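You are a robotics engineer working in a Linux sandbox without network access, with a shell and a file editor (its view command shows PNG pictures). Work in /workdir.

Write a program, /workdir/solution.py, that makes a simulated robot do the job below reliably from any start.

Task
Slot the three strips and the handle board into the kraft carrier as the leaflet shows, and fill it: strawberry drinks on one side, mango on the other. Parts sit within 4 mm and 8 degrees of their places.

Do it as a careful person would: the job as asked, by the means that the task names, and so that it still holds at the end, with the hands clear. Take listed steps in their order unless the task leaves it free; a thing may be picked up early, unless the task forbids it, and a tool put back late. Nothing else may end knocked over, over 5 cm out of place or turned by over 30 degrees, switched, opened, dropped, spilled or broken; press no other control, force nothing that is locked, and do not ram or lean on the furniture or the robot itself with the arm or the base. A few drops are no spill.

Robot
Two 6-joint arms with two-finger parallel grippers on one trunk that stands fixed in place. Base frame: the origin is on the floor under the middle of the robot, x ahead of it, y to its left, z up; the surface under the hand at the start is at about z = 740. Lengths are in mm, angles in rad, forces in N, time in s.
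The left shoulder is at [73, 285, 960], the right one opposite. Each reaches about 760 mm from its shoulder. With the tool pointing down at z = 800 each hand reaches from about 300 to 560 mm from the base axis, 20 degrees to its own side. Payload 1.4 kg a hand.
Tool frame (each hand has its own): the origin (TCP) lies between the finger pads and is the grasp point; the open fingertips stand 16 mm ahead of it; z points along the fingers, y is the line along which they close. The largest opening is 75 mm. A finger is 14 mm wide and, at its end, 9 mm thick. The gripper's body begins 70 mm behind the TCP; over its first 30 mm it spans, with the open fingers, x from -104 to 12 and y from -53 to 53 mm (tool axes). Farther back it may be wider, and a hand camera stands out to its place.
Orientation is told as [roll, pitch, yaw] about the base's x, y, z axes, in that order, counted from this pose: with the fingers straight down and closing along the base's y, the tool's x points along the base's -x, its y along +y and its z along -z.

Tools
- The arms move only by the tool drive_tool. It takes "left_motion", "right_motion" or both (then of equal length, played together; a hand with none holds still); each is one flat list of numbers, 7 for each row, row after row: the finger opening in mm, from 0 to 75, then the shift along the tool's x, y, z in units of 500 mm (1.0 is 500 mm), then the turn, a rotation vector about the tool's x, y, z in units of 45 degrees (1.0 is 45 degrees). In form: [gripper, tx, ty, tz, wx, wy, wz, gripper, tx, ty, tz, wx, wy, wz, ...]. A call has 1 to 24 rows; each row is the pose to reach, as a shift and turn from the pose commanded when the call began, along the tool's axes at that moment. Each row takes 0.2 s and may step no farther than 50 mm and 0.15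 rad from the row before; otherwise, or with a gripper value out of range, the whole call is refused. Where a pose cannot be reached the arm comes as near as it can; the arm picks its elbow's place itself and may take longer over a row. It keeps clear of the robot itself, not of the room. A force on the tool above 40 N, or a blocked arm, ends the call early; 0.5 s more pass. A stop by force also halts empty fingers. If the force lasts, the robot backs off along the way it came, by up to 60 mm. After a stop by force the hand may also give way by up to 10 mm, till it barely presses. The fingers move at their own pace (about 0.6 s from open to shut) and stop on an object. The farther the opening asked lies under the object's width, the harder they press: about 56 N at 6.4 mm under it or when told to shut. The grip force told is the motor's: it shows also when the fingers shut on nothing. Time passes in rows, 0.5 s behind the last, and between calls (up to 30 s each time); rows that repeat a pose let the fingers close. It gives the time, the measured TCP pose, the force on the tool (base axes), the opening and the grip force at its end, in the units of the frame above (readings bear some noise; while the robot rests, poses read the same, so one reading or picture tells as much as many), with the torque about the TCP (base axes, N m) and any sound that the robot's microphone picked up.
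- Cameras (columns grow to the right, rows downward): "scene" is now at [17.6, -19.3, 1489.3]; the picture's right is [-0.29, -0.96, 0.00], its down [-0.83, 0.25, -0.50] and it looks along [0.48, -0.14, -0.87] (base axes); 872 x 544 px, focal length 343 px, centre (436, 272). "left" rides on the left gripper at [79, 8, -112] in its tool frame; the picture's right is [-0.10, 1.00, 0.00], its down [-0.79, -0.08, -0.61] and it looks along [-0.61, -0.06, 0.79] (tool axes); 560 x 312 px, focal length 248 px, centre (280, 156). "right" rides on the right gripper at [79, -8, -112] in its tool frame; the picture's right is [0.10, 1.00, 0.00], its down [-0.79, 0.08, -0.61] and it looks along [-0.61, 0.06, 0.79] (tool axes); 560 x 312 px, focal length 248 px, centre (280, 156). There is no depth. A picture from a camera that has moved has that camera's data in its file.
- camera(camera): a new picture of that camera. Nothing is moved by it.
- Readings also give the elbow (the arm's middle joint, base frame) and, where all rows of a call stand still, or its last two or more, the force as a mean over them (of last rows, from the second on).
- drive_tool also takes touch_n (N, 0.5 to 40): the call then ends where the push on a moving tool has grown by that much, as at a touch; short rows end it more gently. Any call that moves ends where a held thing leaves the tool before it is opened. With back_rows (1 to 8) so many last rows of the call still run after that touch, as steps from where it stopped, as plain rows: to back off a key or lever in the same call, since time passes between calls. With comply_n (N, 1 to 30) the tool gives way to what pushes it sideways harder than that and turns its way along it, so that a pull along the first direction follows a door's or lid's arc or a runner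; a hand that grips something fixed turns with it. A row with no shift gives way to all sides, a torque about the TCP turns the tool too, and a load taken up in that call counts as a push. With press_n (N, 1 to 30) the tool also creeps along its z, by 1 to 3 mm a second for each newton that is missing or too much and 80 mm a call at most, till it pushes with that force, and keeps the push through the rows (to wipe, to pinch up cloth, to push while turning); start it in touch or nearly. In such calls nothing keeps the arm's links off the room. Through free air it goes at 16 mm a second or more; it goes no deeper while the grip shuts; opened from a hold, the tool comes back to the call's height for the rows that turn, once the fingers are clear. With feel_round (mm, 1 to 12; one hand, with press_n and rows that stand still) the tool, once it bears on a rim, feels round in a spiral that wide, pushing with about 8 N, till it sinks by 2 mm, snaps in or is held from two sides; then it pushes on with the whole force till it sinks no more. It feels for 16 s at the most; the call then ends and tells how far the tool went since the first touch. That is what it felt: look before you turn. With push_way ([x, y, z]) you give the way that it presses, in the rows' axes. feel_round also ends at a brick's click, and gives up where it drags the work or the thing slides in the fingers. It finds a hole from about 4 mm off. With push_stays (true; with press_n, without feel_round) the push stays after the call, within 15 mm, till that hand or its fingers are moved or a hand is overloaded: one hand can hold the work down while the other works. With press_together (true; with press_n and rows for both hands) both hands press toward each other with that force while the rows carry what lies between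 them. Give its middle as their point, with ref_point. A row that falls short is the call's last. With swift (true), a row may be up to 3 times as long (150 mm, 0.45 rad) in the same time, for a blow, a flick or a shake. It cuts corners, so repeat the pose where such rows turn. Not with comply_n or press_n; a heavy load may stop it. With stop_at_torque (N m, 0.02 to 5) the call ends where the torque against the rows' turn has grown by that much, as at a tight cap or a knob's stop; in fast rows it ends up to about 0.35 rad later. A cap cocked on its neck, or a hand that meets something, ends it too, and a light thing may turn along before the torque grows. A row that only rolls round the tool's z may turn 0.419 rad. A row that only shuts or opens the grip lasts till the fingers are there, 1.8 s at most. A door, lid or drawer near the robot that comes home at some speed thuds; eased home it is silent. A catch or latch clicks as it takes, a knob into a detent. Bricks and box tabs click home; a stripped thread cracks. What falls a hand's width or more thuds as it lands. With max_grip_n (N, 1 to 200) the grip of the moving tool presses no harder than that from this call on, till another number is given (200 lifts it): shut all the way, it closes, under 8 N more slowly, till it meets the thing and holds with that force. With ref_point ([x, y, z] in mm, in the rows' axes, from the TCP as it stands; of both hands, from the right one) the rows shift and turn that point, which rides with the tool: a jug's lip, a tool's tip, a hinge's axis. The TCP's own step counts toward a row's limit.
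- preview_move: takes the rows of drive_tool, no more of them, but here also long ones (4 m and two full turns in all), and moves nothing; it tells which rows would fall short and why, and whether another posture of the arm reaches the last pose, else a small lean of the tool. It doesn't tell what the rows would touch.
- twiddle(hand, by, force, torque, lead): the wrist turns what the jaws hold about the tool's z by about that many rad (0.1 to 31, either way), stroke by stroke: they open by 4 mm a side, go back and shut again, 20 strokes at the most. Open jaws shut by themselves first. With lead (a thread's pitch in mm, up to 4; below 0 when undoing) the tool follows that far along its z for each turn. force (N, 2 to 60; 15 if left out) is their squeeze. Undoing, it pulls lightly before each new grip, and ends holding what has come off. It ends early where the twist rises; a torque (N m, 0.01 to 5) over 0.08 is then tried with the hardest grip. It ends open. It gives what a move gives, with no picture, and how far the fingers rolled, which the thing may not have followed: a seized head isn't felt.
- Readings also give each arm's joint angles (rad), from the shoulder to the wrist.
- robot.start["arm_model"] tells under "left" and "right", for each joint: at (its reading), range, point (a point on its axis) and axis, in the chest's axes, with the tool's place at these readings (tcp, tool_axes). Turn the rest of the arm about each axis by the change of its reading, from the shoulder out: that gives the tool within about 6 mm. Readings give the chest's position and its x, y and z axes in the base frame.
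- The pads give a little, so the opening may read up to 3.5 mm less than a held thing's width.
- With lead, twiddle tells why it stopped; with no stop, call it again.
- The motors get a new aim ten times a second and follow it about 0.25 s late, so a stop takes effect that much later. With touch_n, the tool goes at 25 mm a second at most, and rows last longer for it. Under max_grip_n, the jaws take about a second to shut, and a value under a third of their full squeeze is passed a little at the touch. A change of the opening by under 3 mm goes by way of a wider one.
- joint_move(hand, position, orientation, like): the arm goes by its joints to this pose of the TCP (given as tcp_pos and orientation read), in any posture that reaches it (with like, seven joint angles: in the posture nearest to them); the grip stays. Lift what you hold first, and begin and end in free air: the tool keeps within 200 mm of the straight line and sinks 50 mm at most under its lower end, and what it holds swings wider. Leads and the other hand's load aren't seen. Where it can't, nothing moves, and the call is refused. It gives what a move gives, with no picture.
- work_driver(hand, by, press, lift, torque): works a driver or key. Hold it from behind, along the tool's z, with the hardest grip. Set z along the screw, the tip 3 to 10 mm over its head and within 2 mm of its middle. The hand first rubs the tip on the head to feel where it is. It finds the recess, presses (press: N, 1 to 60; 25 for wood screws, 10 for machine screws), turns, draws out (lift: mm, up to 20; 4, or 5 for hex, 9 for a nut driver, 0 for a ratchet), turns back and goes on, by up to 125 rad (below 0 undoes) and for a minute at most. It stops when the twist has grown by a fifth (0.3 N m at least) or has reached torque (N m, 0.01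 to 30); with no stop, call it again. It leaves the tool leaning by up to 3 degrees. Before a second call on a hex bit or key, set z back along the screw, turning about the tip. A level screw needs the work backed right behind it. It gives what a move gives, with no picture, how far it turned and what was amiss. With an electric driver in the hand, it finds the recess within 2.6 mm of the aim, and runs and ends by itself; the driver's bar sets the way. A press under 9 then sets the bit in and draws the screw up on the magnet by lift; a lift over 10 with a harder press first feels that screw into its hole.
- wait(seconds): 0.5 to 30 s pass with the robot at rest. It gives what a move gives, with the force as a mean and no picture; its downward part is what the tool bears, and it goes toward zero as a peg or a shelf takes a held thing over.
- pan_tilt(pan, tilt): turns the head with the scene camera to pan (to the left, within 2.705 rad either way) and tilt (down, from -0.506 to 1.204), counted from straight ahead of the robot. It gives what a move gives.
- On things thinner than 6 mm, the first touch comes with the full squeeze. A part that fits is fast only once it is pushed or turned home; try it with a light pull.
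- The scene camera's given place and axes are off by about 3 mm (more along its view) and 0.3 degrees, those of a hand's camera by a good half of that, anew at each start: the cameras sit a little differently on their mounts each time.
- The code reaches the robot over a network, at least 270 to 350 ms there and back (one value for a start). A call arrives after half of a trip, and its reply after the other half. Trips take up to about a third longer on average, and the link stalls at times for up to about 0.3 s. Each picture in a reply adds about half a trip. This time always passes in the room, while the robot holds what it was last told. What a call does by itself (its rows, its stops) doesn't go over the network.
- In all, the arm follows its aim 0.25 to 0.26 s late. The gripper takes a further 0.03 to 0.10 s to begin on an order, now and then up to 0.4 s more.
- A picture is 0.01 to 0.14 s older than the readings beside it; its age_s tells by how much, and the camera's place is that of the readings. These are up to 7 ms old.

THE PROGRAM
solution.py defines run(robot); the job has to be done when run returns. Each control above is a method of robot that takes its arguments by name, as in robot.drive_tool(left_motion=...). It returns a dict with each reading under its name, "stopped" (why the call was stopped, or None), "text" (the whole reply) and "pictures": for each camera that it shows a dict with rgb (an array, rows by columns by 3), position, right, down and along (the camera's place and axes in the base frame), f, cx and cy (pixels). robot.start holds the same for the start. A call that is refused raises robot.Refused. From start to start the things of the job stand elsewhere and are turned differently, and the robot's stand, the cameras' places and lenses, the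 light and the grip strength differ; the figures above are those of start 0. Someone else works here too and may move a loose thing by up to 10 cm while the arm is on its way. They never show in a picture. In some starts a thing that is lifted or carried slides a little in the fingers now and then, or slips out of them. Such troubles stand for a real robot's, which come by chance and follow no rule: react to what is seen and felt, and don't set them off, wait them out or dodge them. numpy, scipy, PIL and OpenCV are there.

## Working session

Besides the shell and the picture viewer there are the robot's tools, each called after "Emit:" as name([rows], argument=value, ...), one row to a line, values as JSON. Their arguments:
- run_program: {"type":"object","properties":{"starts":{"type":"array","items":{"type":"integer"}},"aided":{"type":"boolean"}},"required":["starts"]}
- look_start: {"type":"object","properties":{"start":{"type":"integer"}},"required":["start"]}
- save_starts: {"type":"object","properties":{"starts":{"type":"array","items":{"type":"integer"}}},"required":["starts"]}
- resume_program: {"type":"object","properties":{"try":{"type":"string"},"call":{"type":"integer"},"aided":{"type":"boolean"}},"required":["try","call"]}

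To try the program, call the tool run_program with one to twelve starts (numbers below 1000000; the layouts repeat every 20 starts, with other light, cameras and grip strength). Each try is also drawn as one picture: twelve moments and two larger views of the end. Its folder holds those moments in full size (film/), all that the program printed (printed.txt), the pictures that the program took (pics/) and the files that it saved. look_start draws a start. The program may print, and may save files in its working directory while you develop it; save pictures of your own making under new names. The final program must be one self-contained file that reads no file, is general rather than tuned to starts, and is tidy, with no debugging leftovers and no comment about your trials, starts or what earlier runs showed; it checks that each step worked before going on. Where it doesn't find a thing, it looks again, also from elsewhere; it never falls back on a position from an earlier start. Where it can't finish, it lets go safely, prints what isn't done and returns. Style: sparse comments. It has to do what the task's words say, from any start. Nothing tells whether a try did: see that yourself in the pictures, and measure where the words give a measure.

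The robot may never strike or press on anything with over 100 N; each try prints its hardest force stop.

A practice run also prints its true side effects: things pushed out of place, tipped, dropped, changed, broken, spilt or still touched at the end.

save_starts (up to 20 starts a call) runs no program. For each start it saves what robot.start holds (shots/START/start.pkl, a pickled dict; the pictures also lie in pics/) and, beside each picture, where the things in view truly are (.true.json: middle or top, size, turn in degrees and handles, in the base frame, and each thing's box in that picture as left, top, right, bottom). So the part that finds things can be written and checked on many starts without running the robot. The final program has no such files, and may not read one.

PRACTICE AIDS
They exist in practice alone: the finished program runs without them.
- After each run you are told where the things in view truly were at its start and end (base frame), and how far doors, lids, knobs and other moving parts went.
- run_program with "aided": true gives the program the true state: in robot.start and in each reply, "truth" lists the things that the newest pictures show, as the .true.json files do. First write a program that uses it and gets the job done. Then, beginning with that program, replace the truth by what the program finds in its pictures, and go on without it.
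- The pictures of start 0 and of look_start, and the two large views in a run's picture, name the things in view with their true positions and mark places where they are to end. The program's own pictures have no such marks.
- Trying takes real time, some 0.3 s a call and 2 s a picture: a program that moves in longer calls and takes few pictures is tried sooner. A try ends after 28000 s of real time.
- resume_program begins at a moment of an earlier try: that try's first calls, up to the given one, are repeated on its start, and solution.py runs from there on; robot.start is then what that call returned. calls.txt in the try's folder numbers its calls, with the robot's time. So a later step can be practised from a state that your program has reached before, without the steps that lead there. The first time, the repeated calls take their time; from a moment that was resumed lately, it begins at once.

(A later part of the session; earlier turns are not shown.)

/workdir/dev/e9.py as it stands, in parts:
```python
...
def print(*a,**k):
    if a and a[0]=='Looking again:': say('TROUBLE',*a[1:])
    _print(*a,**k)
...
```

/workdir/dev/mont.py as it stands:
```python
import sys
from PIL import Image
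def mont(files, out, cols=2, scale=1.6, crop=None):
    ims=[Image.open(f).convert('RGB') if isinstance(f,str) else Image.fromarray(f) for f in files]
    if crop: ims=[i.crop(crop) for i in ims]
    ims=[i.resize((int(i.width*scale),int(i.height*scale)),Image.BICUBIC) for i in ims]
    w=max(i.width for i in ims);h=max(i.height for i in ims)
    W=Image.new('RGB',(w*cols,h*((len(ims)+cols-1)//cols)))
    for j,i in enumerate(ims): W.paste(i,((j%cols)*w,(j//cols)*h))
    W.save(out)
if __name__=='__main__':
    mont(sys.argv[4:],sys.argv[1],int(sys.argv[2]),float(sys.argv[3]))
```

```bash
cd /workdir && cat src/scout.py; cat dev/mk dev/cfg.py dev/st.sh dev/ld.py; ls dev
```

```text
ON_TABLE, UPRIGHT = spread_of(8, 8, .2, .1, .1, 4), spread_of(8, 8, .2, .1, .1, .01)
NUDGED, SHOVED = spread_of(1, 1, 0, 0, 0, .6), spread_of(8, 8, 0, 0, 0, 4)
JOLTS = {CARRIER: SHOVED, STRIP: SHOVED, BOARD: SHOVED, BOTTLE: spread_of(8, 8, 0, 0, 0, 0)}
Region = namedtuple('Region', 'shape T')


def fallen(body):
    return body.T[2, 2] < np.cos(np.radians(12))


def anyhow(body, mm, degrees):
    """The covariance of a pose that is equally unsure every way."""
    spin = 0 if body.shape is BOTTLE else degrees
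    return spread_of(mm, mm, mm, degrees, degrees, spin, about=pose(body.shape.middle))


class Scout(Station):
    """Knows the things of the job and their places, and finds them again when they have moved or fallen."""

    def __init__(self, robot):
        super().__init__(robot)
        self.holders = self.carrier, self.rack, self.stand = self.thing(CARRIER), self.thing(RACK), self.thing(STAND)
        self.leaflets = [self.thing(LEAFLET) for _ in range(2)]
        self.strips, self.board = [self.thing(STRIP) for _ in range(3)], self.thing(BOARD)
        self.bottles = {flavour: [self.thing(BOTTLE) for _ in range(4)] for flavour in FLAVOURS}
        self.cards = [*self.strips, self.board]
        self.colours = {card: 'card' for card in self.cards}
        self.colours.update({bottle: flavour for flavour in FLAVOURS for bottle in self.bottles[flavour]})
        self.parts = list(self.colours)
        self.slots = {STRIP: (self.rack, [pose((0, y, FLOOR)) for y in RACK_Y]), BOARD: (self.stand, [pose(Z * FLOOR)])}
        for card, T in zip(self.cards, self.slots[STRIP][1] + self.slots[BOARD][1]):
            card.put(T, spread_of(1.5, .3, .2, 2, .2, .3), self.slots[card.shape][0])
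        self.calibrated, self.near_side = [], None

    def seats(self, part):
        """Where the part may go, in the carrier's frame."""
        if part is self.board:
            return [pose(Z * FLOOR, turn(Z * a)) for a in (0, np.pi)]
        if part.shape is STRIP:
            return [pose((x, 0, FLOOR), turn(Z * a)) for x in SLOTS_X for a in (np.pi / 2, -np.pi / 2)]
        if self.near_side is None:
            self.near_side = -1 if self.carrier.T[0, 1] > 0 else 1
        side = self.near_side * (1 if self.colours[part] == FLAVOURS[0] else -1)
        return [pose((x, side * CELLS_Y, FLOOR)) for x in CELLS_X]

    def vacant(self, places, holder, part):
        taken = [other.local for other in self.whole(holder)[1] if other.shape is part.shape and other is not part]
        return [T for T in places if all(np.linalg.norm((there - T)[:3, 3]) > 15 for there in taken)]

    def open_seats(self, part):
        return self.vacant(self.seats(part), self.carrier, part)[:4 if part.shape is BOTTLE else 2]

    def seated(self, part):
        if not part.known or part.parent is not self.carrier:
            return False
        if part.shape is STRIP and self.seated(self.board):
            return True
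        level = np.cos(np.radians(7))
        return any(np.linalg.norm(T[:3, 3]) < 3.5 and T[2, 2] > level and (part.shape is BOTTLE or T[0, 0] > level)
                   for T in (inverse(seat) @ part.local for seat in self.seats(part)))

    def set_down(self, body, T):
        body.put(flat(*T[:2, 3], yaw_of(T)), UPRIGHT if body.shape is BOTTLE else ON_TABLE)

    def survey(self):
        """Checks on everything in a picture from the head, and looks in it for what is missing."""
        for arm in self.arms:
            self.park(arm)
        busy = self.busy()
        if busy:
            self.stand_by(busy, self.carrier)
        view = self.look()
        in_view = lambda body: not busy or view.open_at(view.pixels(apply(body.T, body.shape.skin))).mean() > .9
        if not self.leaflets[0].known:
            for leaflet, fit in zip(self.leaflets, find_leaflets(view)):
                self.set_down(leaflet, fit.T)
        for holder in self.holders:
            if holder is self.carrier or in_view(holder):
                self.find_holder(view, holder)
        for part in filter(in_view, self.parts):
            if part.parent in self.holders and not part.parent.known:
                continue
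            if part.known and part.parent in (self.rack, self.stand):
                upper = apply(part.T, part.shape.face[part.shape.face[:, 2] > 20])
                part.known = bool(lookup(view, view.tints['card'], upper, 1).mean() > .45)
                part.loosen(spread_of(1, .2, .1, 3, .1, .2) * bool(self.calibrated))
            loose = part.parent in (None, self.carrier) and not self.seated(part)
            if part.known and part.shape is BOTTLE and not fallen(part) and part.parent not in self.arms:
                seen = capped(view, self.colours[part], part.T, [] if loose else self.standing([part]))
                part.known = bool(seen > (.6 if loose else .45))
            if part.known and loose:
                part.known = bool(self.measure(view, part, .55))
        self.find_drinks(view)
        return view

    def turn_head(self):
        self.robot.pan_tilt(pan=self.random.uniform(-.45, .25), tilt=self.random.uniform(1.0, 1.15))
        self.head.loosen(spread_of(.5, .5, .5, .1, .1, .1))

    def find_holder(self, view, body):
        shape, parts = self.whole(body)
        others = [other for other in self.standing(parts) if other[0] is not BOTTLE]
        filled, there = any(part.shape is BOTTLE for part in parts), body.T[:2, 3]
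        if not body.known:
            fit = find_brown(view, shape, NEAR, FAR, -np.pi / 2, others, filled)
            if fit.count < 40:
                return
            self.set_down(body, fit.T)
        else:
            fit = find_brown(view, shape, there - 130, there + 130, yaw_of(body.T), others, filled)
            if fit.score > refine(view, shape, body.T, body.T, loose_root(), others, (3, 2)).score + 3:
                self.set_down(body, fit.T)
            else:
                body.loosen(NUDGED * 4)
        body.known = bool(self.measure(view, body, .5 if body is self.carrier else .4, shape=shape, but=parts))

    def find_drinks(self, view):
        """Looks for the missing drinks among what stands on the table."""
        found = find_bottles(view, self.standing())
        for flavour, bottles in self.bottles.items():
            fits = [fit for kind, fit in found if kind == flavour and fit.share > .58]
            for bottle, fit in zip([b for b in bottles if not b.known], fits):
                self.set_down(bottle, fit.T)
                self.measure(view, bottle)

    def find_holders(self):
        """Has the hands look for a carrier, rack or stand that the head did not find."""
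        for holder in self.holders:
            needed = holder is self.carrier or any(card.parent is holder for card in self.cards)
            for arm in self.arms:
                region = Region(CARRIER, flat(380, 100 * arm.side, 0))
                if needed and not holder.known and self.face(arm, region, (300, 420)):
                    self.find_holder(self.look(arm), holder)
            if needed and not holder.known:
                raise Trouble('the carrier, the rack or the stand is not to be seen')

    def usual_places(self, part):
        """The vacant slots and cells that a part may have dropped into."""
        if part.shape is BOTTLE:
            cells = [pose((x, y, FLOOR)) for x in CELLS_X for y in (-CELLS_Y, CELLS_Y)]
            return [self.carrier.T @ T for T in self.vacant(cells, self.carrier, part)]
        holder, slots = self.slots[part.shape]
        return [body.T @ T for body, places in ((holder, slots), (self.carrier, self.seats(part)[::2]))
                for T in self.vacant(places, body, part)]

    def find_part(self, part, overview):
        """Looks for a part that has fallen or is hidden: from the head, then closely from several places."""
        last = np.clip(part.T[:2, 3], (270, -380), (480, 220))
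        regions = [flat(*last, np.pi / 2), self.carrier.T]
        regions += [flat(*last + self.random.uniform(-90, 90, 2), 1) for _ in range(2)]
        views, guesses, aim = [overview], self.usual_places(part), np.zeros(3)
        for _ in range(8):
            fit = find_fallen(views, part.shape, self.colours[part], self.standing(), guesses, self.random)
            part.put(fit.T, anyhow(part, 2, 2.5))
            middle = apply(fit.T, part.shape.middle)
            aimed, plain = np.linalg.norm(middle - aim) < 30, fit.share > .75 and fit.count > 50
            if len(views) > 1 and (aimed or plain) and fit.count > 25 and self.measure(views[-1], part, .56):
                if (np.abs(apply(inverse(self.carrier.T), middle)[:2]) < (89, 46)).all():
                    part.hand_to(self.carrier)
                return
            if fit.share > .45 and not aimed:
                target, aim, guesses = part, middle, guesses + [fit.T]
            else:
                part.known, target = False, Region(CARRIER, regions.pop(0)) if regions else None
            if target is None:
                return
            arms = sorted(self.arms, key=lambda arm: self.random.normal(-arm.side * target.T[1, 3], 100))
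            arm = next((arm for arm in arms if self.face(arm, target, (190, 310))), None)
            part.known = False
            if arm:
                views.append(self.arrive(arm))
                self.take_in(views[-1])
                if part.shape is BOTTLE:
                    self.find_drinks(views[-1])
            if part.known:
                return

    def calibrate(self, arm):
        """Finds the hand's camera on its mount from the fingers, and the joints' errors from the things."""
        for _ in range(3):
            if self.face(arm, self.carrier, (270, 380), 29):
                view = self.look(arm, masked=False)
                if arm.grip > 60:
                    self.measure(view, arm.fingers, shape=finger_shape(arm.width))
                self.mask(view)
                if self.locate(view):
                    self.take_in(view)
                    self.calibrated.append(arm)
                    return
        raise Trouble(f'the {arm.hand} camera does not find the things')

    def face(self, arm, body, distances=(170, 280), margin=25.0):
        """Brings the hand's camera to a new place with a good view of the body; returns whether there is one."""
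        self.park(self.other(arm))
        points = apply(body.T, body.shape.lines[::len(body.shape.lines) // 12, 0])
        return self.take_view(arm, points, lambda view: self.sharpness(view, body), distances, margin, stay=False)

    def arrive(self, arm):
        """A first picture after a long way."""
        view = self.look(arm)
        self.locate(view)
        return view

    def see_whole(self, view, body, need, jolt=None):
        """Measures the cards that stand in a thing, as each may lean, and then all of it together."""
        cards = [part for part in self.whole(body)[1][1:] if part.shape is not BOTTLE]
        unseen = [card for card in cards if self.measure(view, card, .62) is False]
        shape, parts = self.whole(body)
        found = self.measure(view, body, need, jolt, shape, parts)
        for card in unseen if found and not self.seated(self.board) else ():
            fit = self.fit(view, card, card.shape, [card])
            if fit.count >= 30 and fit.share < .26:
                card.known = False
                raise Trouble('a card has left its slot')
        return found

    def see(self, view, body):
        """Makes sure of a thing's place; returns whether it is in the picture's field at all."""
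        shape, parts = self.whole(body)
        if len(view.marks(shape, body.T, self.standing(parts))[0]) < 35:
            return False
        jolt = anyhow(body, 4, 4) if fallen(body) else JOLTS.get(body.shape)
        if self.see_whole(view, body, .5 if body.shape is BOTTLE else .47, jolt) is False:
            body.loosen(SHOVED)
            body.known = body in self.holders
            raise Trouble('a thing is not where it was')
        return True

    def take_in(self, view, but=()):
        """Measures whatever else the picture shows well."""
        for thing in self.things:
            if thing.known and thing.parent is None and thing.shape is not LEAFLET and thing not in but:
                U = view.pixels(apply(thing.T, thing.shape.middle))
                if view.open_at(U) and np.linalg.norm(thing.T[:3, 3] - view.T[:3, 3]) < 400:
                    self.see_whole(view, thing, .65)

    def see_load(self, view, part):
        """Makes sure of how a part sits in the fingers."""
        before, slide = part.local, spread_of(3, .2, 3, .5, 6, .5, about=inverse(part.local) @ pose(Z * 8))
        if all(self.measure(view, part, .42, jolt) is False for jolt in (slide, 6 * slide + anyhow(part, 1, 2))):
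            raise Trouble('the part in the fingers is not as it should be')
        if np.linalg.norm(unstep(inverse(before) @ part.local)[3:]) > .12:
            raise Trouble('a part has turned in the fingers')
#!/bin/bash
cd /workdir; ./mk.sh dev/harness.py dev/drop.py dev/cfg.py dev/e9.py; date
DROP.update(p=0); MOST=9
before(Station,'stand_by',lambda j,a,b: say('==== STANDBY',name(j,a.load),a.hand))
before(Job,'insert',lambda j,a,p,s: s.holder is j.carrier or say('==== BACK'))
#!/bin/bash
for d in /workdir/runs/$1*; do echo "## ${d##*/}"; grep -E '^(====|TROUBLE|DROP|  FALLEN|  rescue|Traceback|[A-Za-z]*Error)| look .* scene' $d/trace.txt | awk '/ look /{l=$2;next} /FALLEN/{print $0,"@"l;next} {print}' | sed -e 's/  */ /g' -e 's/==== //' -e "s/np.str_//" | cut -c1-140 | awk '/^(PICK|INSERT)/{printf "%s %s %s; ",$1,$2,substr($3,1,1);next}{print}'; echo; done
exec(open('/workdir/dev/load.py').read())
def state(run,n):
    class U(pickle.Unpickler):
        def persistent_load(s,k): return R if k=='robot' else globals()[k]
        def find_class(s,m,n): return globals()[n] if n in globals() and m.startswith('<') else super().find_class(m,n)
    class R: pass
    d=glob.glob('/workdir/runs/%s*'%run)[0]
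    j,R.start,_=U(open(d+'/state%d.pkl'%n,'rb')).load(); return j
a2.py
arm0.py
b1.py
b2.py
b3.py
b4.py
base.py
c1.py
cfg.py
ck.py
drop.py
e1.py
e10.py
e11.py
e2.py
e3.py
e4.py
e5.py
e6.py
e7.py
e8.py
e9.py
f1.py
f2.py
f3.py
g1.py
g2.py
g3.py
g4.py
g5.py
g6.py
g7.py
h1.py
h2.py
h3.py
h4.py
h5.py
harness.py
high.py
inland.py
ins.py
j1.py
kin.py
ld.py
load.py
mk
mont.py
mv.py
ov.py
ov2.py
p1.py
p2.py
p3.py
p4.py
plot.py
q1.py
q2.py
q3.py
q4.py
r1.py
s1.py
s2.py
s3.py
st.sh
stalls.py
sub.py
t1.py
t2.py
t3.py
t4.py
t5.py
t6.py
t7.py
tools.py
tr.py
view.py
```

```bash
cd /workdir && sed -n 195,215p runs/054_start211/calls.txt; for f in runs/054_start211/pics/{19,20,21}*.json; do echo $f; python -c "
import json,sys
d=json.load(open('$f')); print({k:d[k] for k in d if k in('position','along')})"; done | paste - -; ls runs/043_start114; grep -n "class Clutter" -A45 src/find.py
```

```text
195 457.6 s drive_tool
196 457.9 s camera
197 460.7 s drive_tool
198 461.0 s camera
199 463.1 s drive_tool
200 464.3 s drive_tool
201 466.8 s drive_tool
202 467.1 s camera
203 470.4 s drive_tool
204 470.8 s camera
205 474.4 s drive_tool
206 475.5 s drive_tool
207 475.8 s camera
208 478.7 s drive_tool
209 480.5 s drive_tool
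210 482.3 s drive_tool
211 484.3 s drive_tool
212 484.6 s camera
213 487.0 s drive_tool
214 488.3 s drive_tool
215 490.5 s drive_tool
runs/054_start211/pics/192_left.json	{'position': [248.0, 4.8, 963.8], 'along': [0.3913, -0.7952, -0.4632]}
runs/054_start211/pics/197_left.json	{'position': [249.3, 5.0, 922.7], 'along': [0.3967, -0.7863, -0.4736]}
runs/054_start211/pics/204_left.json	{'position': [247.6, 7.2, 976.5], 'along': [0.3896, -0.7821, -0.4863]}
runs/054_start211/pics/211_scene.json	{'position': [21.3, -13.5, 1491.6], 'along': [0.5163, -0.1032, -0.8502]}
runs/054_start211/pics/213_left.json	{'position': [217.3, 34.1, 981.7], 'along': [0.7171, 0.2053, -0.666]}
runs/054_start211/pics/216_left.json	{'position': [487.1, 197.7, 966.9], 'along': [0.4434, -0.7806, -0.4404]}
runs/054_start211/pics/219_right.json	{'position': [459.9, -320.9, 1023.2], 'along': [0.3716, 0.4148, -0.8306]}
calls.txt
film
film.png
pics
printed.txt
solution.py
147:class Clutter:
148-    """Where the table ends and where it holds something other than the known things, by a picture from the head."""
149-    LOW, HIGH, PITCH = np.array([170, -700]), np.array([720, 450]), 5
150-
151-    def __init__(self, view, things):
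152-        spots, top = on_table(grid(self.LOW, self.HIGH, self.PITCH)), table_top(view)
153-        as_map = lambda values: values.reshape((self.HIGH - self.LOW)[::-1] // self.PITCH + 1).astype(np.uint8)
154-        foreign = top * (view.tints['table'] < .15) * (1 - silhouettes(view, things))
155-        foreign = as_map(lookup(view, foreign, spots, 1) * ~hidden(view.T[:3, 3], spots, things[:1]))
156-        free = 1 - cv2.morphologyEx(foreign, cv2.MORPH_OPEN, np.ones((3, 3)))
157-        firm = np.maximum.accumulate(as_map(lookup(view, top, spots)), 1)
158-        self.to_clutter, self.to_edge = (cv2.distanceTransform(m, cv2.DIST_L2, 5) * self.PITCH for m in (free, firm))
159-
160-    def cells(self, P):
161-        return tuple(np.rint((np.clip(P[:, :2], self.LOW, self.HIGH) - self.LOW) / self.PITCH).astype(int).T[::-1])
162-
163-    def gap(self, P):
164-        return np.hypot(self.to_clutter[self.cells(P)], np.maximum(P[:, 2] - CLUTTER, 0))
165-
166-    def inland(self, P):
167-        """How far the points are from an edge that a thing could fall over."""
168-        return self.to_edge[self.cells(P)]
169-
170-
171-def depths(view, things):
172-    """For each pixel, how far away the nearest of the things is, and whether that is a card."""
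173-    far, card = np.full(view.free.shape, 1e4, np.float32), np.zeros_like(view.free)
174-    for shape, T in things:
175-        rows, columns = np.nonzero(silhouettes(view, [(shape, T)]))
176-        eye, rays = apply(inverse(T), view.T[:3, 3]), view.rays(np.c_[columns, rows]) @ T[:3, :3] + 1e-9
177-        for box in shape.slabs:
178-            half = box[3:6] + box[6] * np.array([.8, .8, 0])
179-            ends = (box[:3] - eye + np.array([[-half], [half]])) / rays
180-            enter = ends.min(0).max(1)
181-            hit = enter < np.minimum(ends.max(0).min(1), far[rows, columns])
182-            far[rows[hit], columns[hit]], card[rows[hit], columns[hit]] = enter[hit], shape in (STRIP, BOARD)
183-    return far, card
184-
185-
186-class Traces:
187-    """The edges and colours in a picture that could come from a missing part rather than from the other things."""
188-
189-    def __init__(self, view, shape, tint, others):
190-        self.view = view = view.halved() if view.T[2, 3] < TABLE + 450 else view
191-        self.shape, self.others, self.marks = shape, others, outline(shape, shape.middle + Y * 400)
192-        known = np.zeros(view.free.shape, np.float32)
```

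```bash
cd /workdir && cat dev/harness.py dev/drop.py dev/e9.py dev/load.py; cat dev/inland.py | head -40; ls shots | head -50 | tr '\n' ' '
```

```text
import pickle, time, os, sys, traceback
np.set_printoptions(suppress=True, precision=1, linewidth=200)
LOG, PICS = open('trace.txt', 'w'), []
def say(*a): print(*a, file=LOG, flush=True)
def name(job, b):
    for k, v in vars(job).items():
        if k in ('parts','cards'): continue
        if v is b: return k
        if isinstance(v, list) and any(x is b for x in v) and k != 'things': return k[:-1] + str([x is b for x in v].index(True))
    for k, v in job.bottles.items():
        if b in v: return k[0] + str(v.index(b))
    return 'fingers'
def six(d): return '[%.2f %.2f %.2f | %.1f %.1f %.1f]' % (*d[:3], *np.degrees(d[3:]))
class Spy:
    def __init__(s, r): s.r, s.start, s.Refused, s.n, s.last = r, r.start, r.Refused, 0, None
    def __getattr__(s, k):
        def f(**a):
            o = getattr(s.r, k)(**a); s.n += 1; s.last = o
            if k == 'camera': s.pic = o
            elif o['stopped'] or 'out of reach' in o['text']:
                say('   !!', s.n, o['stopped'], [l for l in o['text'].split('\n') if 'reach' in l]); print('call', s.n, 'stopped:', o['stopped'])
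            return o
        return f
FITS = []
def spy(cls, fn, after):
    old = getattr(cls, fn)
    def f(*a, **k):
        r = old(*a, **k); after(r, *a, **k); return r
    setattr(cls, fn, f)
def before(cls, fn, pre):
    old = getattr(cls, fn)
    def f(*a, **k):
        pre(*a, **k); return old(*a, **k)
    setattr(cls, fn, f)
_refine, _search = refine, search
def refine(*a, **k):
    f = _refine(*a, **k); FITS.append(f); return f
def search(*a, **k):
    n = len(FITS); f = _search(*a, **k); del FITS[n:]; FITS.append(f); return f
def on_look(v, job, arm=None, **k):
    o = job.robot.pic; hand = arm.hand if arm else 'scene'
    v.entry = dict(pic=o['pictures'][hand], hand=hand, truth=o.get('truth'), call=job.robot.n); PICS.append(v.entry); snap(job, v)
    say(' look', len(PICS) - 1, hand, 'call', job.robot.n)
def snap(job, v):
    v.entry.update(T=v.camera.T, free=np.packbits(v.free), things=[(name(job, b), b.T) for b in job.things if b.known], arms=[(a.T, a.width) for a in job.arms])
_measure = Station.measure
def measure(job, v, b, *a, **k):
    FITS.clear(); T0 = inverse(v.camera.T) @ b.T; ok = _measure(job, v, b, *a, **k); snap(job, v)
    m = pose(b.shape.middle) if b.shape else np.eye(4)
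    say('    ', name(job, b), 'ok' if ok else 'none' if ok is None else 'FAIL', ' '.join('%.2f/%d' % (f.share, f.count) for f in FITS), six(unstep(inverse(T0 @ m) @ inverse(v.camera.T) @ b.T @ m)) if ok else '')
    return ok
Station.measure = measure
spy(Station, 'look', on_look)
_locate = Station.locate
def locate(job, v, *a, **k):
    FITS.clear(); T0 = v.camera.T; ok = _locate(job, v, *a, **k); snap(job, v)
    say('     locate', 'ok' if ok else 'FAIL', ' '.join('%.2f/%d' % (f.share, f.count) for f in FITS), six(unstep(inverse(T0) @ v.camera.T))); return ok
Station.locate = locate
spy(Job, 'unsure', lambda r, *a: say('   unsure %.2f' % r))
spy(Station, 'travel', lambda r, j, arm, goal: say(' travel', arm.hand, goal[:3, 3], 'yaw %.0f tilt %.0f' % (np.degrees(np.arctan2(-goal[0, 1], goal[1, 1])), -np.degrees(np.arcsin(goal[2, 0]))), 'miss %.1f' % arm.miss(goal)))
spy(Arm, 'slide', lambda r, arm, goal, *a, **k: say('  slide', arm.hand, goal[:3, 3], 'err', arm.T[:3, 3] - goal[:3, 3], '%.1f°' % np.degrees(np.linalg.norm(unstep(inverse(goal) @ arm.T)[3:])), 'F', arm.robot.last[arm.hand + '_wrist_force'], 'w', arm.width))
spy(Arm, 'jaws', lambda r, arm, w, **k: say('  jaws', arm.hand, w, '->', arm.width))
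spy(Job, 'off', lambda r, j, p, s: p.parent is j.carrier or say('   off', six(r)))
JOINTS=[]
_follow=Arm.follow
def follow(arm,path,free=True,**k):
    x=arm.belief.x; e=dict(hand=arm.hand,read0=arm.read.copy(),aim0=arm.aim.copy(),q0=arm.q,path=np.array(path),off=x[arm.offset]+x[arm.play],lash=x[arm.lash],band=arm.band(path[-1]),free=free,load=arm.load is not None)
    r=_follow(arm,path,free,**k); e.update(read1=arm.read.copy(),aim1=arm.aim.copy(),sent=arm.sent,q1=arm.q,call=arm.robot.n); JOINTS.append(e); return r
Arm.follow=follow
before(Arm,'send',lambda arm,aims,**k: setattr(arm,'sent',np.array(aims)))
SHAPES=('CARRIER', 'RACK', 'STAND', 'LEAFLET', 'STRIP', 'BOARD', 'BOTTLE', 'TRUNK')
def checkpoint(job):
    r = job.robot
    class P(pickle.Pickler):
        def persistent_id(s, o):
            if o is r: return 'robot'
            if isinstance(o, Shape): return next((k for k in SHAPES if globals()[k] is o), None)
            return o.__name__ if isinstance(o, type) and globals().get(o.__name__) is o and o.__module__.startswith('<') else None
    with open('state%d.pkl' % r.n, 'wb') as f: P(f).dump((job, r.start, r.n))
    say('CHECKPOINT', r.n, 'cpu %.0f' % time.process_time())
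def restore(path, robot):
    class U(pickle.Unpickler):
        def persistent_load(s, k): return robot if k == 'robot' else globals()[k]
    job, robot.start, robot.n = U(open(path, 'rb')).load()
    return job
def finish(job):
    for e in PICS: e['pic'] = dict(e['pic'], rgb=cv2.imencode('.png', e['pic']['rgb'][..., :3])[1])
    pickle.dump(PICS, open('pics.pkl', 'wb')); pickle.dump(JOINTS, open('joints.pkl', 'wb'))
    for a in job.arms: say(a.hand, 'offset', job.belief.x[a.offset] * 1e3, 'lash %.1f' % (job.belief.x[a.lash] * 1e3), 'friction', a.friction * 10)
FALLS=[]
_find_fallen=find_fallen
def find_fallen(views,shape,tint,others,guesses,random):
    t0=time.process_time(); f=_find_fallen(views,shape,tint,others,guesses,random)
    key=lambda s:[k for k in ('CARRIER','RACK','STAND','LEAFLET','STRIP','BOARD','BOTTLE','TRUNK') if globals()[k] is s][0]
    FALLS.append(dict(looks=[[e is v.entry for e in PICS].index(True) for v in views],Ts=[v.T for v in views],shape=key(shape),tint=tint,others=[(key(s),T) for s,T in others],guesses=list(guesses),T=f.T))
    pickle.dump(FALLS,open('falls.pkl','wb')); m=apply(f.T,shape.middle)
    want={'BOTTLE':tint,'STRIP':'cross strip','BOARD':'handle board'}[key(shape)]
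    near=min([np.linalg.norm(m-t['centre']) for v in views for t in v.entry['truth'] or [] if t['name'].startswith(want)]+[999])
    say('  FALLEN',key(shape),tint,len(views),m,'axis',f.T[:3,2],'%.2f/%d'%(f.share,f.count),'truth off %.0f'%near,'cpu %.0f'%(time.process_time()-t0)); return f
before(Job,'set_aside',lambda j,a: say('==== ASIDE',name(j,a.load),a.hand))
before(Job,'hand_over',lambda j,a,T,G: say('==== HANDOVER',name(j,a.load),a.hand,T[:3,3]))
spy(Job,'plan_rescue',lambda r,j,p,T,*a: bool(a) or say('  rescue %.1f'%r[0],r[1] and r[1].hand,r[2] is not None and r[2][:3,3]))
DROP=dict(p=.45,kinds='SBb',phases=('lift','travel','hover'),seed=0,most=99)
class Dropper:
    def __init__(s): s.plan=None; s.phase=None; s.n=0; s.rng=None
D=Dropper()
def _arm_pick(j,p,a,G):
    if D.rng is None: D.rng=np.random.default_rng(int(abs(j.robot.start['left_tcp_pos'][0])*10)+DROP['seed'])
    kind='b' if p.shape is BOTTLE else 'S' if p.shape is STRIP else 'B'
    D.phase='lift'; D.plan=None
    if kind in DROP['kinds'] and not getattr(p,'dropped',0) and D.n<DROP['most'] and D.rng.random()<DROP['p']: D.plan=(D.rng.choice(DROP['phases']),D.rng.uniform(*DROP.get('when',(.15,.95))))
before(Job,'pick',_arm_pick)
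before(Job,'deliver',lambda j,a: setattr(D,'phase','travel'))
before(Job,'line_up',lambda j,*a: setattr(D,'phase','late'))
_slide=Arm.slide
def slide(arm,*a,**k):
    if arm.load and D.phase=='travel': D.phase='hover'
    return _slide(arm,*a,**k)
Arm.slide=slide
_send=Arm.send
def send(arm,aims,**k):
    if arm.load and D.plan and D.plan[0]==D.phase and len(aims)>=2 and arm.grip==0:
        r=arm.robot; at=min(int(D.plan[1]*len(aims)),len(aims)-1); say('DROP',D.plan,at,len(aims)); print('inject',D.plan[0],'call',r.n); D.plan=None; D.n+=1; arm.load.dropped=1
        aims=np.vstack([aims,[aims[-1]]*6]); count=[0]
        class W:
            def drive_tool(s,**a):
                key=arm.hand+'_motion'; rows=np.reshape(a[key],(-1,7))
                for row in rows:
                    if at<=count[0]<at+4: row[0]=min(75,arm.span+22)
                    count[0]+=1
                return r.drive_tool(**dict(a,**{key:rows.ravel().tolist()}))
        arm.robot=W()
        try: return _send(arm,aims,**k)
        finally: arm.robot=r
    return _send(arm,aims,**k)
Arm.send=send
class Enough(Exception): pass
def _enough(j):
    checkpoint(j)
    if sum(map(j.seated,j.parts))>=globals().get('STOP',99) or j.troubles>=globals().get('MOST',5): raise Enough
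before(Job,'advance',_enough); before(Job,'take_stock',_enough)
before(Job,'pick',lambda j,p,a,G: say('==== PICK',name(j,p),a.hand,'span',span(p.shape,G),'at',G[:3,3],'z',(p.T@G)[:3,2],'y',(p.T@G)[:3,1]))
before(Job,'insert',lambda j,a,p,s: say('==== INSERT',name(j,p),a.hand))
_print=print
def print(*a,**k):
    if a and a[0]=='Looking again:': say('TROUBLE',*a[1:])
    _print(*a,**k)
def run(robot):
    spy_=Spy(robot); R=globals().get('RESUME')
    if R and R.endswith('start.pkl'):
        s=pickle.load(open(R,'rb')); s.update(robot.wait(seconds=.5)); s['pictures']={k:robot.camera(camera=k)['pictures'][k] for k in ('scene','left','right')}; spy_.start=s
        job=Job(spy_); globals().get('HOOK',id)(job)
    elif R:
        job=restore(R,spy_); globals().get('HOOK',id)(job)
        if globals().get('GO'):
            t=job.take_stock; job.take_stock=lambda: job.__dict__.pop('take_stock')
    else: job=Job(spy_)
    try:
        job.work()
    except Enough: pass
    except Exception as e:
        say(traceback.format_exc()); print('CRASH',repr(e)[:100])
    else:
        job.finish()
    print('seated',sum(map(job.seated,job.parts)),'cpu %.0f'%time.process_time()); finish(job)
import os
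for f in 'head geom chain vis shapes world arm find table scout plan job'.split():
    if os.path.exists(f'/workdir/src/{f}.py'): exec(compile(open(f'/workdir/src/{f}.py').read(),f,'exec'))
exec(open('/workdir/dev/tools.py').read())
exec(open('/workdir/dev/ld.py').read())
import re
import sys
for d in sorted(glob.glob('/workdir/runs/04[012]_*')):
    run=d.split('/')[-1]
    J=pickle.load(open(d+'/joints.pkl','rb')); P=pickle.load(open(d+'/pics.pkl','rb'))
    ns=sorted(int(re.findall(r'state(\d+)',f)[0]) for f in glob.glob(d+'/state*.pkl'))
    job=state(run,ns[1])
    e=P[0]; pic=dict(e['pic'],rgb=cv2.imdecode(e['pic']['rgb'],1)); v=View(pic); v.T=e['T']
    spots=on_table(grid(Clutter.LOW,Clutter.HIGH,5))
    top=lookup(v,table_top(v),spots).reshape((Clutter.HIGH-Clutter.LOW)[::-1]//5+1).astype(np.uint8)
    top=np.maximum.accumulate(top,1); D=cv2.distanceTransform(top,cv2.DIST_L2,5)*5
    def inland(P):
        I=np.rint((np.clip(P[:,:2],Clutter.LOW,Clutter.HIGH)-Clutter.LOW)/5).astype(int); return D[I[:,1],I[:,0]]
    rows=[]
    for j in J:
        if j['load']:
            arm=job.arms[j['hand']=='right']; T=arm.chain.frames(np.vstack([j['q0'],j['path']]))[0]; a=inland(T[:,:3,3])
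            rows.append((a.min(),a[0],a[-1],T[:,2,3].max(),j['call']))
    rows=np.array(rows); dip=rows[:,0]-np.minimum(rows[:,1],rows[:,2])
    k=dip.argmin(); m=rows[:,0].argmin()
    c=job.carrier.T[:2,3]; iy=int((c[1]+700)/5); ix=int((c[0]+60-170)/5)
    print(run,'carrier',c.round(),'front',170+5*top[iy].argmax(),'left',450-5*top[::-1,ix].argmax(),'| min',rows[m].round(),'dip',rows[k].round(),'zmax %.0f'%rows[:,3].max())
0 1 10 11 12 13 14 15 16 17 18 19 2 27 3 4 5 6 7 8 9 
```

```bash
cd /workdir && cat src/world.py src/shapes.py | head -300; ls shots/11
```

```text
class Belief:
    """A Kalman filter over everything that is uncertain: joints, camera mounts and the poses of things."""

    def __init__(self):
        self.x, self.P, self.bodies = np.zeros(STATES), np.zeros((STATES, STATES)), []
        self.used = 0

    def reserve(self, sigma):
        block = np.arange(self.used, self.used + len(sigma))
        self.used += len(sigma)
        self.P[block, block] = np.square(sigma)
        return block

    def learn(self, J, info, pull, floor=0.0):
        """Takes in a measurement of J @ error, given in information form."""
        S = J @ self.P @ J.T + floor
        K = self.P @ J.T @ np.linalg.inv(np.eye(len(J)) + info @ S)
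        self.x += K @ pull
        self.P -= K @ info @ J @ self.P
        self.P = (self.P + self.P.T) / 2
        for body in self.bodies:
            body.local = body.local @ step(self.x[body.block])
            self.x[body.block] = 0


def sigmas(x, y, z, roll, pitch, yaw):
    """Millimetres and degrees as one vector of mm and rad."""
    return np.r_[x, y, z, np.radians([roll, pitch, yaw])]


def carry(T):
    """Maps a small step of a frame to the step of a frame that rides on it at T."""
    A, Rt = np.zeros((6, 6)), T[:3, :3].T
    A[:3, :3] = A[3:, 3:] = Rt
    A[:3, 3:] = Rt @ np.cross(T[:3, 3], np.eye(3))
    return A


def spread_of(*sizes, about=np.eye(4)):
    """The covariance of a pose that is unsure by so many mm and degrees along and round the axes of about."""
    A = carry(inverse(about)) * sigmas(*sizes)
    return A @ A.T


class Body:
    """An uncertain pose, on its own or riding on a parent (a hand or another body)."""

    def __init__(self, belief, shape=None):
        self.belief, self.shape, self.block = belief, shape, belief.reserve(np.zeros(6))
        self.parent, self.local, self.known = None, np.eye(4), False
        belief.bodies.append(self)

    @property
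    def T(self):
        return self.parent.T @ self.local if self.parent else self.local

    def jacobian(self):
        J = carry(self.local) @ self.parent.jacobian() if self.parent else np.zeros((6, STATES))
        J[:, self.block] += np.eye(6)
        return J

    def against(self, other):
        return self.jacobian() - carry(inverse(other.T) @ self.T) @ other.jacobian()

    def put(self, T, spread, parent=None):
        self.parent, self.local, self.known = parent, T, True
        self.belief.P[self.block] = self.belief.P[:, self.block] = 0
        self.loosen(spread)

    def loosen(self, spread):
        self.belief.P[np.ix_(self.block, self.block)] += spread

    def hand_to(self, parent):
        F = np.eye(STATES)
        F[self.block] = self.against(parent) if parent else self.jacobian()
        self.parent, self.local = parent, inverse(parent.T) @ self.T if parent else self.T
        self.belief.P = F @ self.belief.P @ F.T

    def tie(self, other, T, sigma):
        """Learns that this body is at T on the other one."""
        info = np.diag(1 / np.square(sigma))
        self.belief.learn(self.against(other), info, info @ unstep(inverse(self.T) @ other.T @ T))


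def slab(a, b, c, at=(0, 0, 0), rounded=0.0):
    """A collision box with full sizes a, b, c, standing on the point at; its upright edges may be rounded."""
    return np.r_[at[0], at[1], at[2] + c / 2, a / 2 - rounded, b / 2 - rounded, c / 2, rounded]


def gap(shape, T, P):
    """Distances of points from the slabs of a shape at T."""
    slabs, P = shape.slabs.T[..., None].astype(np.float32), apply(inverse(T), P).T.astype(np.float32, order='C')
    x, y, z = np.maximum(np.abs(P[:, None] - slabs[:3]) - slabs[3:6], 0) ** 2
    return np.sqrt((np.maximum(np.sqrt(x + y) - slabs[6], 0) ** 2 + z).min(0))


def beads(line, spacing, radius=0.0):
    line, out = np.array(line, float), []
    for a, b in zip(line, line[1:]):
        out.append(np.linspace(a, b, int(np.linalg.norm(b - a) / spacing) + 1, endpoint=False))
    out = np.vstack(out + [line[-1]])
    return np.c_[out, np.full(len(out), radius)]


class Shape:
    """Solids that hide, edges to be seen, slabs to keep clear of and balls that stand for it when it is carried."""

    def __init__(self, solids, edges, slabs=(), balls=None):
        self.solids, self.lines, self.slabs, self.balls = solids, np.vstack(edges), np.array(slabs), balls
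        self.skin = corners = self.lines.reshape(-1, 3)
        self.middle = (corners.min(0) + corners.max(0)) / 2
        self.radius = np.linalg.norm(corners - self.middle, axis=1).max() + 1
        if len(slabs):
            reach = self.slabs[:, 3:6] + self.slabs[:, 6:] * (1, 1, 0)
            low, high = (self.slabs[:, :3] - reach).min(0), (self.slabs[:, :3] + reach).max(0)
            self.box = (low + high) / 2, (high - low) / 2

    def depth(self, R):
        """How far the shape reaches below its origin, when turned by each of R."""
        return -(R[:, 2] @ self.skin.T).min(1)

    def edges(self, eye):
        return self.lines

    def hides(self, eye, P):
        return np.any([np.zeros(len(P), bool)] + [s.hides(eye, P) for s in self.solids], 0)


class Bottle(Shape):
    profile = np.array([(0, 17.2), (1.5, 18.5), (4, 19.1), (58, 19.2), (62, 18.6), (66, 17), (70, 14.6), (74, 11.5),
                        (79.3, 11.5), (79.4, 12.4), (84, 12.4)])

    def __init__(self):
        rings = [self.ring(z) for z in (19.6, 55.6, 79.4, 84)]
        super().__init__([], [np.stack([r, np.roll(r, 1, 0)], 1) for r in rings],
                         [slab(38, 38, 65, rounded=19), slab(32, 32, 72, rounded=16), slab(25, 25, 84, rounded=12.5)],
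                         beads([(0, 0, 15), (0, 0, 65)], 12, 21))
        self.middle, self.radius = Z * 42, 47
        self.body = np.vstack([self.ring(z, 32) for z in self.profile[:8, 0]])
        self.skin = np.vstack([self.ring(z) for z in (0, 4, 58, 84)])

    def ring(self, z, n=16):
        a = np.arange(n) * 2 * np.pi / n
        r = np.interp(z, *self.profile.T) * (1 + 3.3 / n ** 2)
        return np.c_[r * np.cos(a), r * np.sin(a), np.full(n, z)]

    def edges(self, eye):
        ahead = unit(self.middle - eye)
        side = unit(np.cross(ahead, (.1, .2, 1)))
        d = self.body - eye
        shadow = 1e3 * np.c_[d @ side, d @ np.cross(ahead, side)] / np.maximum(d @ ahead, 1)[:, None]
        rim = self.body[cv2.convexHull(shadow.astype(np.float32), returnPoints=False)[:, 0]]
        rim = np.stack([rim, np.roll(rim, 1, 0)], 1)
        return np.vstack([self.lines, rim[rim[..., 2].max(1) < self.profile[7, 0]]])

    def hides(self, eye, P):
        d = unit(eye - P)
        nearest = ((self.middle - P) * d).sum(1, keepdims=True)
        t = np.maximum(nearest + np.linspace(-46, 46, 40), 1)
        Q = P[:, None] + t[..., None] * d[:, None]
        return (np.hypot(Q[..., 0], Q[..., 1]) < np.interp(Q[..., 2], *self.profile.T, 0, 0) - .5).any(1)


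class Group(Shape):
    def __init__(self, parts):
        super().__init__([], [apply(T, shape.lines) for shape, T in parts], parts[0][0].slabs)
        self.parts = parts

    def edges(self, eye):
        return np.vstack([apply(T, shape.edges(apply(inverse(T), eye))) for shape, T in self.parts])

    def hides(self, eye, P):
        return hidden(eye, P, self.parts)


class Card(Shape):
    """A piece of card that stands on its lower edge, its length along x; face holds points spread over it."""

    def __init__(self, half_outline, slabs, holes=()):
        outline = half_outline + [(-x, z) for x, z in half_outline[::-1]]
        solid = Prism([outline, *holes], -CARD / 2, CARD / 2, pose(R=turn(X * np.pi / 2)))
        super().__init__([solid], [solid.edges()], slabs, beads([(x, 0, z) for x, z in outline + outline[:1]], 10, 2))
        x, z = np.meshgrid(np.linspace(-.92, .92, 8) * self.box[1][0], np.linspace(.07, 1.93, 6) * self.box[1][2])
        points = vector(x.ravel(), 0, z.ravel())
        self.face = points[solid.hides(Y * 1e4, points - 5 * Y)]


def carrier_shape():
    outer, inner = rectangle(178, 91), rectangle(172.2, 85.3)
    walls = Prism([outer, inner], 0, RIM)
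    ribs = [rectangle(3, 5.5, x + a, y) for x in SLOTS_X for a in (-3.25, 3.25) for y in (-40.25, 40.25)]
    edges = [walls.edges([RIM], False), Prism([outer], 0, RIM).edges([0]), Prism([inner], FLOOR, RIM).edges([FLOOR])]
    slabs = [slab(178, 91, FLOOR), *(slab(184, 6, RIM, (0, y, 0)) for y in (-45.6, 45.6)),
             *(slab(6, 97, RIM, (x, 0, 0)) for x in (-89.1, 89.1))]
    return Shape([walls, Prism(ribs, FLOOR, 44)], edges, slabs)


def block_shape(a, b, c, grooves=()):
    solid, sides = Prism([rectangle(a, b)], 0, c), [-b / 2, *(y + d for y in grooves for d in (-3, 3)), b / 2]
    bars = [slab(a, high - low, c, (0, (low + high) / 2, 0)) for low, high in zip(sides[::2], sides[1::2])]
    return Shape([solid], [solid.edges()], [slab(a, b, 2), *bars])


def trunk_shape():
    plate = Prism([rectangle(238, 850, 37)], 700, 858)
    bases = [slab(84, 130, 915, (60, y, 0), 42) for y in (-300, 300)]
    return Shape([plate], [plate.edges()], [slab(110, 110, 1600, rounded=55), slab(238, 860, 852, (37, 0, 0)), *bases])


def leaflet_shape():
    solid = Prism([rectangle(420, 305, 0, 152.5)], -1, 0, pose(R=turn(X * np.pi / 3)))
    steps = [slab(420, 200 - .56 * z, 15, (0, 100 + .28 * z, z)) for z in range(0, 270, 15)]
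    return Shape([solid], [solid.edges([0], False)], steps + [slab(1500, 40, 500, (0, 225, 0))])


def slot(x, depth):
    return [(x - 4.7, 0), (x - 1.65, 4), (x - 1.65, depth), (x + 1.65, depth), (x + 1.65, 4), (x + 4.7, 0)]


CARRIER, RACK, STAND = carrier_shape(), block_shape(104, 121, 16, RACK_Y), block_shape(187, 33, 17, [0])
BOTTLE, LEAFLET, TRUNK = Bottle(), leaflet_shape(), trunk_shape()
STRIP = Card([(40.7, 0), (42.2, 2), (42.2, 54), (4.7, 54), (1.65, 50), (1.65, 23)], [slab(84, CARD, 54)])
HOLE = [(24.7 + 10 * np.cos(a), 84 + 10 * np.sin(a)) for a in np.linspace(-np.pi / 2, np.pi / 2, 5)]
BOARD = Card(slot(0, 24)[3:] + slot(43, 24) + [(83.5, 0), (85, 2), (85, 54), (60, 54), (48, 108)],
             [slab(170, CARD, 54), slab(120, CARD, 72), slab(112, CARD, 90), slab(104, CARD, 108)],
             [HOLE + [(-x, z) for x, z in HOLE[::-1]]])

# A finger in the tool frame, y counted outward from its pad: what its camera sees of it, and its sections along z.
FINGER_BACK = np.array([(7.2, 1.7, 14.3), (7.17, 4.69, -1.79), (7.43, 6.64, -13.93), (7.8, 9.87, -22.79),
                        (7.8, 13.66, -31.8), (7.91, 20.72, -48.95)])
FINGER_PAD = np.array([(7.2, 1.7, 14.3), (5.32, 0, 14.69), (-4.65, -.13, 14.34), (-17.36, -.36, -1.69),
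                       (-28.84, .4, -14.86), (-42.29, 1.32, -29.87)])
FINGER_CUTS = np.array([[(x, y, z) for x in (near, far) for y in (inner, outer)] for z, near, far, inner, outer in
                        [(15, 6, -5, 0, 2), (-1, 7, -22, 0, 4.7), (-14, 7.5, -35, 0, 6.7), (-29, 8, -50, 1, 13),
                         (-44, 8, -91, 2, 19), (-62, 8, -91, 3, 23)]], float)
WRIST = np.array([(-44, 0, -125, 42), (25, 0, -115, 25), (55, 0, -125, 25), (91, 0, -128, 30)])


def both_fingers(points, width):
    points = points + Y * width / 2
    return np.concatenate([points, points * (1, -1, 1)])


def finger_shape(width):
    return Shape([], [both_fingers(np.stack([line[:-1], line[1:]], 1), width) for line in (FINGER_BACK, FINGER_PAD)])


def hand_hulls(width):
    fingers = both_fingers(np.concatenate([FINGER_CUTS[:-1], FINGER_CUTS[1:]], 1), width)
    return [*fingers, np.array([(x, y, z) for x in (-104, 12) for y in (-57, 57) for z in (-65, -100)], float)]


def hand_balls(width):
    stout = FINGER_CUTS.copy()
    stout[1:4, 2:, 0] -= 8
    stout[0, 1::2, 1] += 2
    finger = np.vstack([beads(stout[:, k], 6)[:, :3] for k in range(4)])
    fingers = both_fingers(finger, width)
    body = [(x, y, -82, 20) for x in np.linspace(-88, -4, 4) for y in np.linspace(-40, 40, 4)]
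    return np.vstack([np.c_[fingers, np.zeros(len(fingers))], body, WRIST])


def hand_bulk(width):
    body = [(x, y, -78, 36) for x in (-76, -16) for y in (-30, 30)]
    fingers = both_fingers(np.array([(-5, 2, 0), (-18, 8, -32), (-50, 8, -45)]), width)
    return np.vstack([body, np.c_[fingers, [16, 25, 25] * 2], WRIST])


def guard_balls():
    """What the robot itself keeps clear of its trunk and shoulders."""
    fingers = both_fingers(FINGER_CUTS[[0, 2, 4, 5]].reshape(-1, 3), 75)
    return np.vstack([np.c_[fingers, np.full(len(fingers), 15)], (85, -7, -121, 26), (85, 7, -121, 26), WRIST[0]])


def carried(T, balls):
    """The balls as each of the poses T carries them."""
    P = balls[:, :3] @ T[:, :3, :3].transpose(0, 2, 1) + T[:, None, :3, 3]
    return np.dstack([P, np.broadcast_to(balls[:, 3], P.shape[:2])])


def apart(a, b):
    """The least distance between two sets of balls, for each pair of sets."""
    a, b = a[:, :, None], b[:, None]
    return (np.linalg.norm(a[..., :3] - b[..., :3], axis=-1) - a[..., 3] - b[..., 3]).min((1, 2))
pics
start.pkl
```

View /workdir/runs/054_start211/pics/211_scene.png

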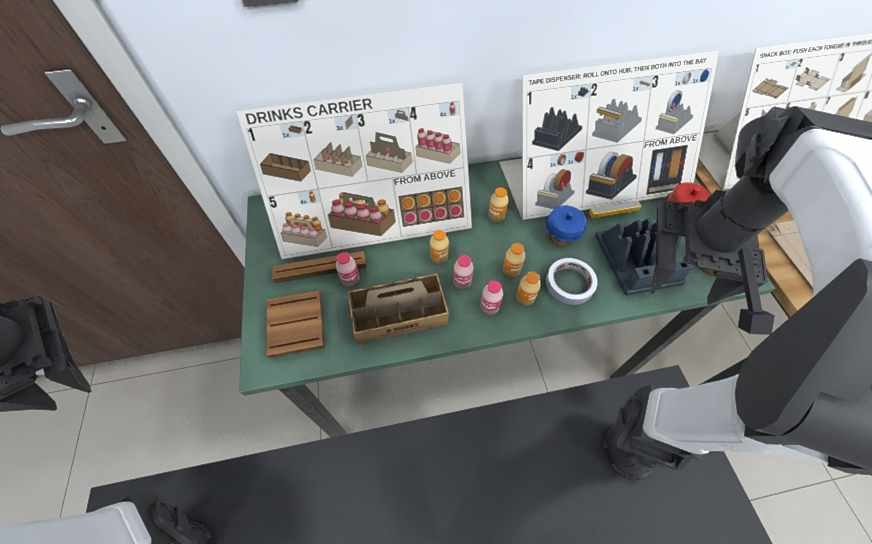

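```bash
cd /workdir && ls runs | sed 's/_start.*//' | uniq -c | tr '\n' ' '; echo; grep -l DROP runs/*/trace.txt | wc -l; grep -l slipped runs/*/printed.txt | wc -l; cat dev/tools.py | head -60; d=$(grep -l DROP runs/*/trace.txt | tail -1); grep -n -A12 DROP $d | cut -c1-170 | head -40
```

```text
      1 002       1 003       1 004       1 005       1 006       1 007       1 008      10 009       1 010       1 011       1 012       6 013       4 014       6 015       1 016       1 017       8 018       1 019       4 020       1 021       1 022       6 023       1 024       1 025       1 026       1 027       1 028       1 030       1 031       2 032       4 033       1 034       4 035       1 036       1 037       1 038       6 039       6 040       8 041       2 042       2 043       2 044       2 045       2 046       2 047       2 048       1 049       4 050       2 051       2 052      10 053      10 054 
24
43
import sys,time,pickle,glob,json; sys.path.insert(0,'/workdir/dev')
from mont import mont
def rectify(view,T,xr,yr,sc=6,grid=10,gain=1.0):
    xs=np.arange(xr[0],xr[1],1/sc);ys=np.arange(yr[1],yr[0],-1/sc)
    P=np.stack([*np.meshgrid(xs,ys),np.zeros((len(ys),len(xs)))],-1)
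    U=view.pixels(apply(T,P)).astype(np.float32)
    im=cv2.remap(view.rgb,U[...,0],U[...,1],cv2.INTER_CUBIC)
    im=np.clip(255*(im/255.)**(1/gain),0,255).astype(np.uint8)
    for x in np.arange(np.ceil(xr[0]/grid)*grid,xr[1],grid):
        cv2.putText(im,'%d'%x,(int((x-xr[0])*sc)-10,12),0,.4,(0,255,255))
        for y in np.arange(np.ceil(yr[0]/grid)*grid,yr[1],grid):
            cv2.drawMarker(im,(int(round((x-xr[0])*sc)),int(round((yr[1]-y)*sc))),(0,0,255),cv2.MARKER_CROSS,7)
            cv2.putText(im,'%d'%y,(2,int((yr[1]-y)*sc)+4),0,.4,(0,255,255))
    return im
def overlay(view,items,sc=3,gain=1.0,mask=False):
    im=cv2.resize(view.rgb,None,fx=sc,fy=sc,interpolation=cv2.INTER_CUBIC)
    im=np.clip(255*(im/255.)**(1/gain),0,255).astype(np.uint8)
    if mask:
        m=cv2.resize(view.free,None,fx=sc,fy=sc,interpolation=cv2.INTER_NEAREST); im[cv2.morphologyEx(m,cv2.MORPH_GRADIENT,np.ones((2,2)))>0]=(255,0,0)
    for k,(shape,T) in enumerate(items):
        mid,half=view.marks(shape,T,[b for j,b in enumerate(items) if j!=k])
        for a,b in zip(view.pixels(apply(T,mid-half*.6)),view.pixels(apply(T,mid+half*.6))):
            cv2.line(im,tuple(np.int32(((a+.5)*sc-.5)*16)),tuple(np.int32(((b+.5)*sc-.5)*16)),(0,0,255) if shape is not CARRIER else (255,0,255),1,cv2.LINE_AA,4)
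    return im
np.set_printoptions(suppress=True,precision=2,linewidth=170)
XZ=pose((0,0,0),turn(X*np.pi/2))
SH={'kraft drinks carrier':CARRIER,'cross strip':STRIP,'handle board':BOARD,'strawberry drink':BOTTLE,'mango drink':BOTTLE}
def truths(T):
    return [(SH[t['name']],flat(t['centre'][0],t['centre'][1],np.radians(t['yaw']),t['foot_top_z'][0])) for t in T if t['name'] in SH]
def shape_of(n):
    return CARRIER if n=='carrier' else RACK if n=='rack' else STAND if n=='stand' else BOARD if n=='board' else STRIP if n.startswith('strip') else LEAFLET if n.startswith('leaf') else BOTTLE
def pics(run):
    run=glob.glob('/workdir/runs/%03d_start*'%run)[0] if isinstance(run,int) else run
    return pickle.load(open(run+'/pics.pkl','rb'))
def view_of(e):
    p=dict(e['pic'],rgb=cv2.imdecode(e['pic']['rgb'],1)); v=View(p); v.T=e['T']; v.free=np.unpackbits(e['free'])[:v.free.size].reshape(v.free.shape); v.things=dict(e['things']); v.arms=e['arms']; v.hand=e['hand']
    v.items=lambda but=():[(shape_of(n),T) for n,T in v.things.items() if n not in but]
    return v
73:DROP (np.str_('hover'), 0.38159446978372075) 1 5
74-  slide left [378.   50.5 850.4] err [-0.1  2.1 -0.8] 0.6° F [-0.1, -1.1, 0.1] w 0.1
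75-TROUBLE a part slipped out of the fingers
76-CHECKPOINT 24 cpu 18
77-  jaws left 0.0 -> 0.1
78-  jaws left 14.5 -> 14.1
79-  slide left [377.7  52.9 919. ] err [ 2.1 -0.4  1. ] 0.2° F [1.7, -0.8, 0.0] w 14.1
80-  jaws right 75.0 -> 74.9
81- travel left [235. 410. 985.] yaw 23 tilt 6 miss 1.3
82- look 7 scene call 30
83-     carrier ok 0.82/104 [-0.06 -0.22 -0.13 | -0.0 0.0 -0.1]
84-     rack ok 0.70/83 [0.19 0.14 -0.19 | 0.0 -0.0 -0.0]
85-     stand ok 0.60/87 [0.06 -0.01 0.11 | -0.1 0.0 -0.1]
--
277:DROP (np.str_('travel'), 0.3532675040676114) 8 23
278-TROUBLE a part slipped out of the fingers
279-CHECKPOINT 101 cpu 57
280-  jaws left 0.0 -> 0.0
281-  jaws left 14.5 -> 14.1
282-  slide left [375.2 -36.9 959.6] err [ 0.3 -0.4 -0.8] 0.3° F [-3.3, 2.9, -1.9] w 14.1
283-  jaws right 75.0 -> 74.9
284- travel left [235. 410. 985.] yaw 23 tilt 6 miss 1.3
285- look 30 scene call 107
286-     carrier ok 0.75/135 [0.19 -0.58 0.00 | -0.0 0.0 0.1]
287-     rack ok 0.67/49 [-0.17 -0.19 -0.16 | -0.0 -0.0 0.2]
288-     stand ok 0.80/89 [1.04 -0.57 -0.01 | -0.0 -0.0 -0.0]
289-     s0 ok 0.87/71 [-0.00 0.01 0.07 | -0.0 0.0 0.0]
```

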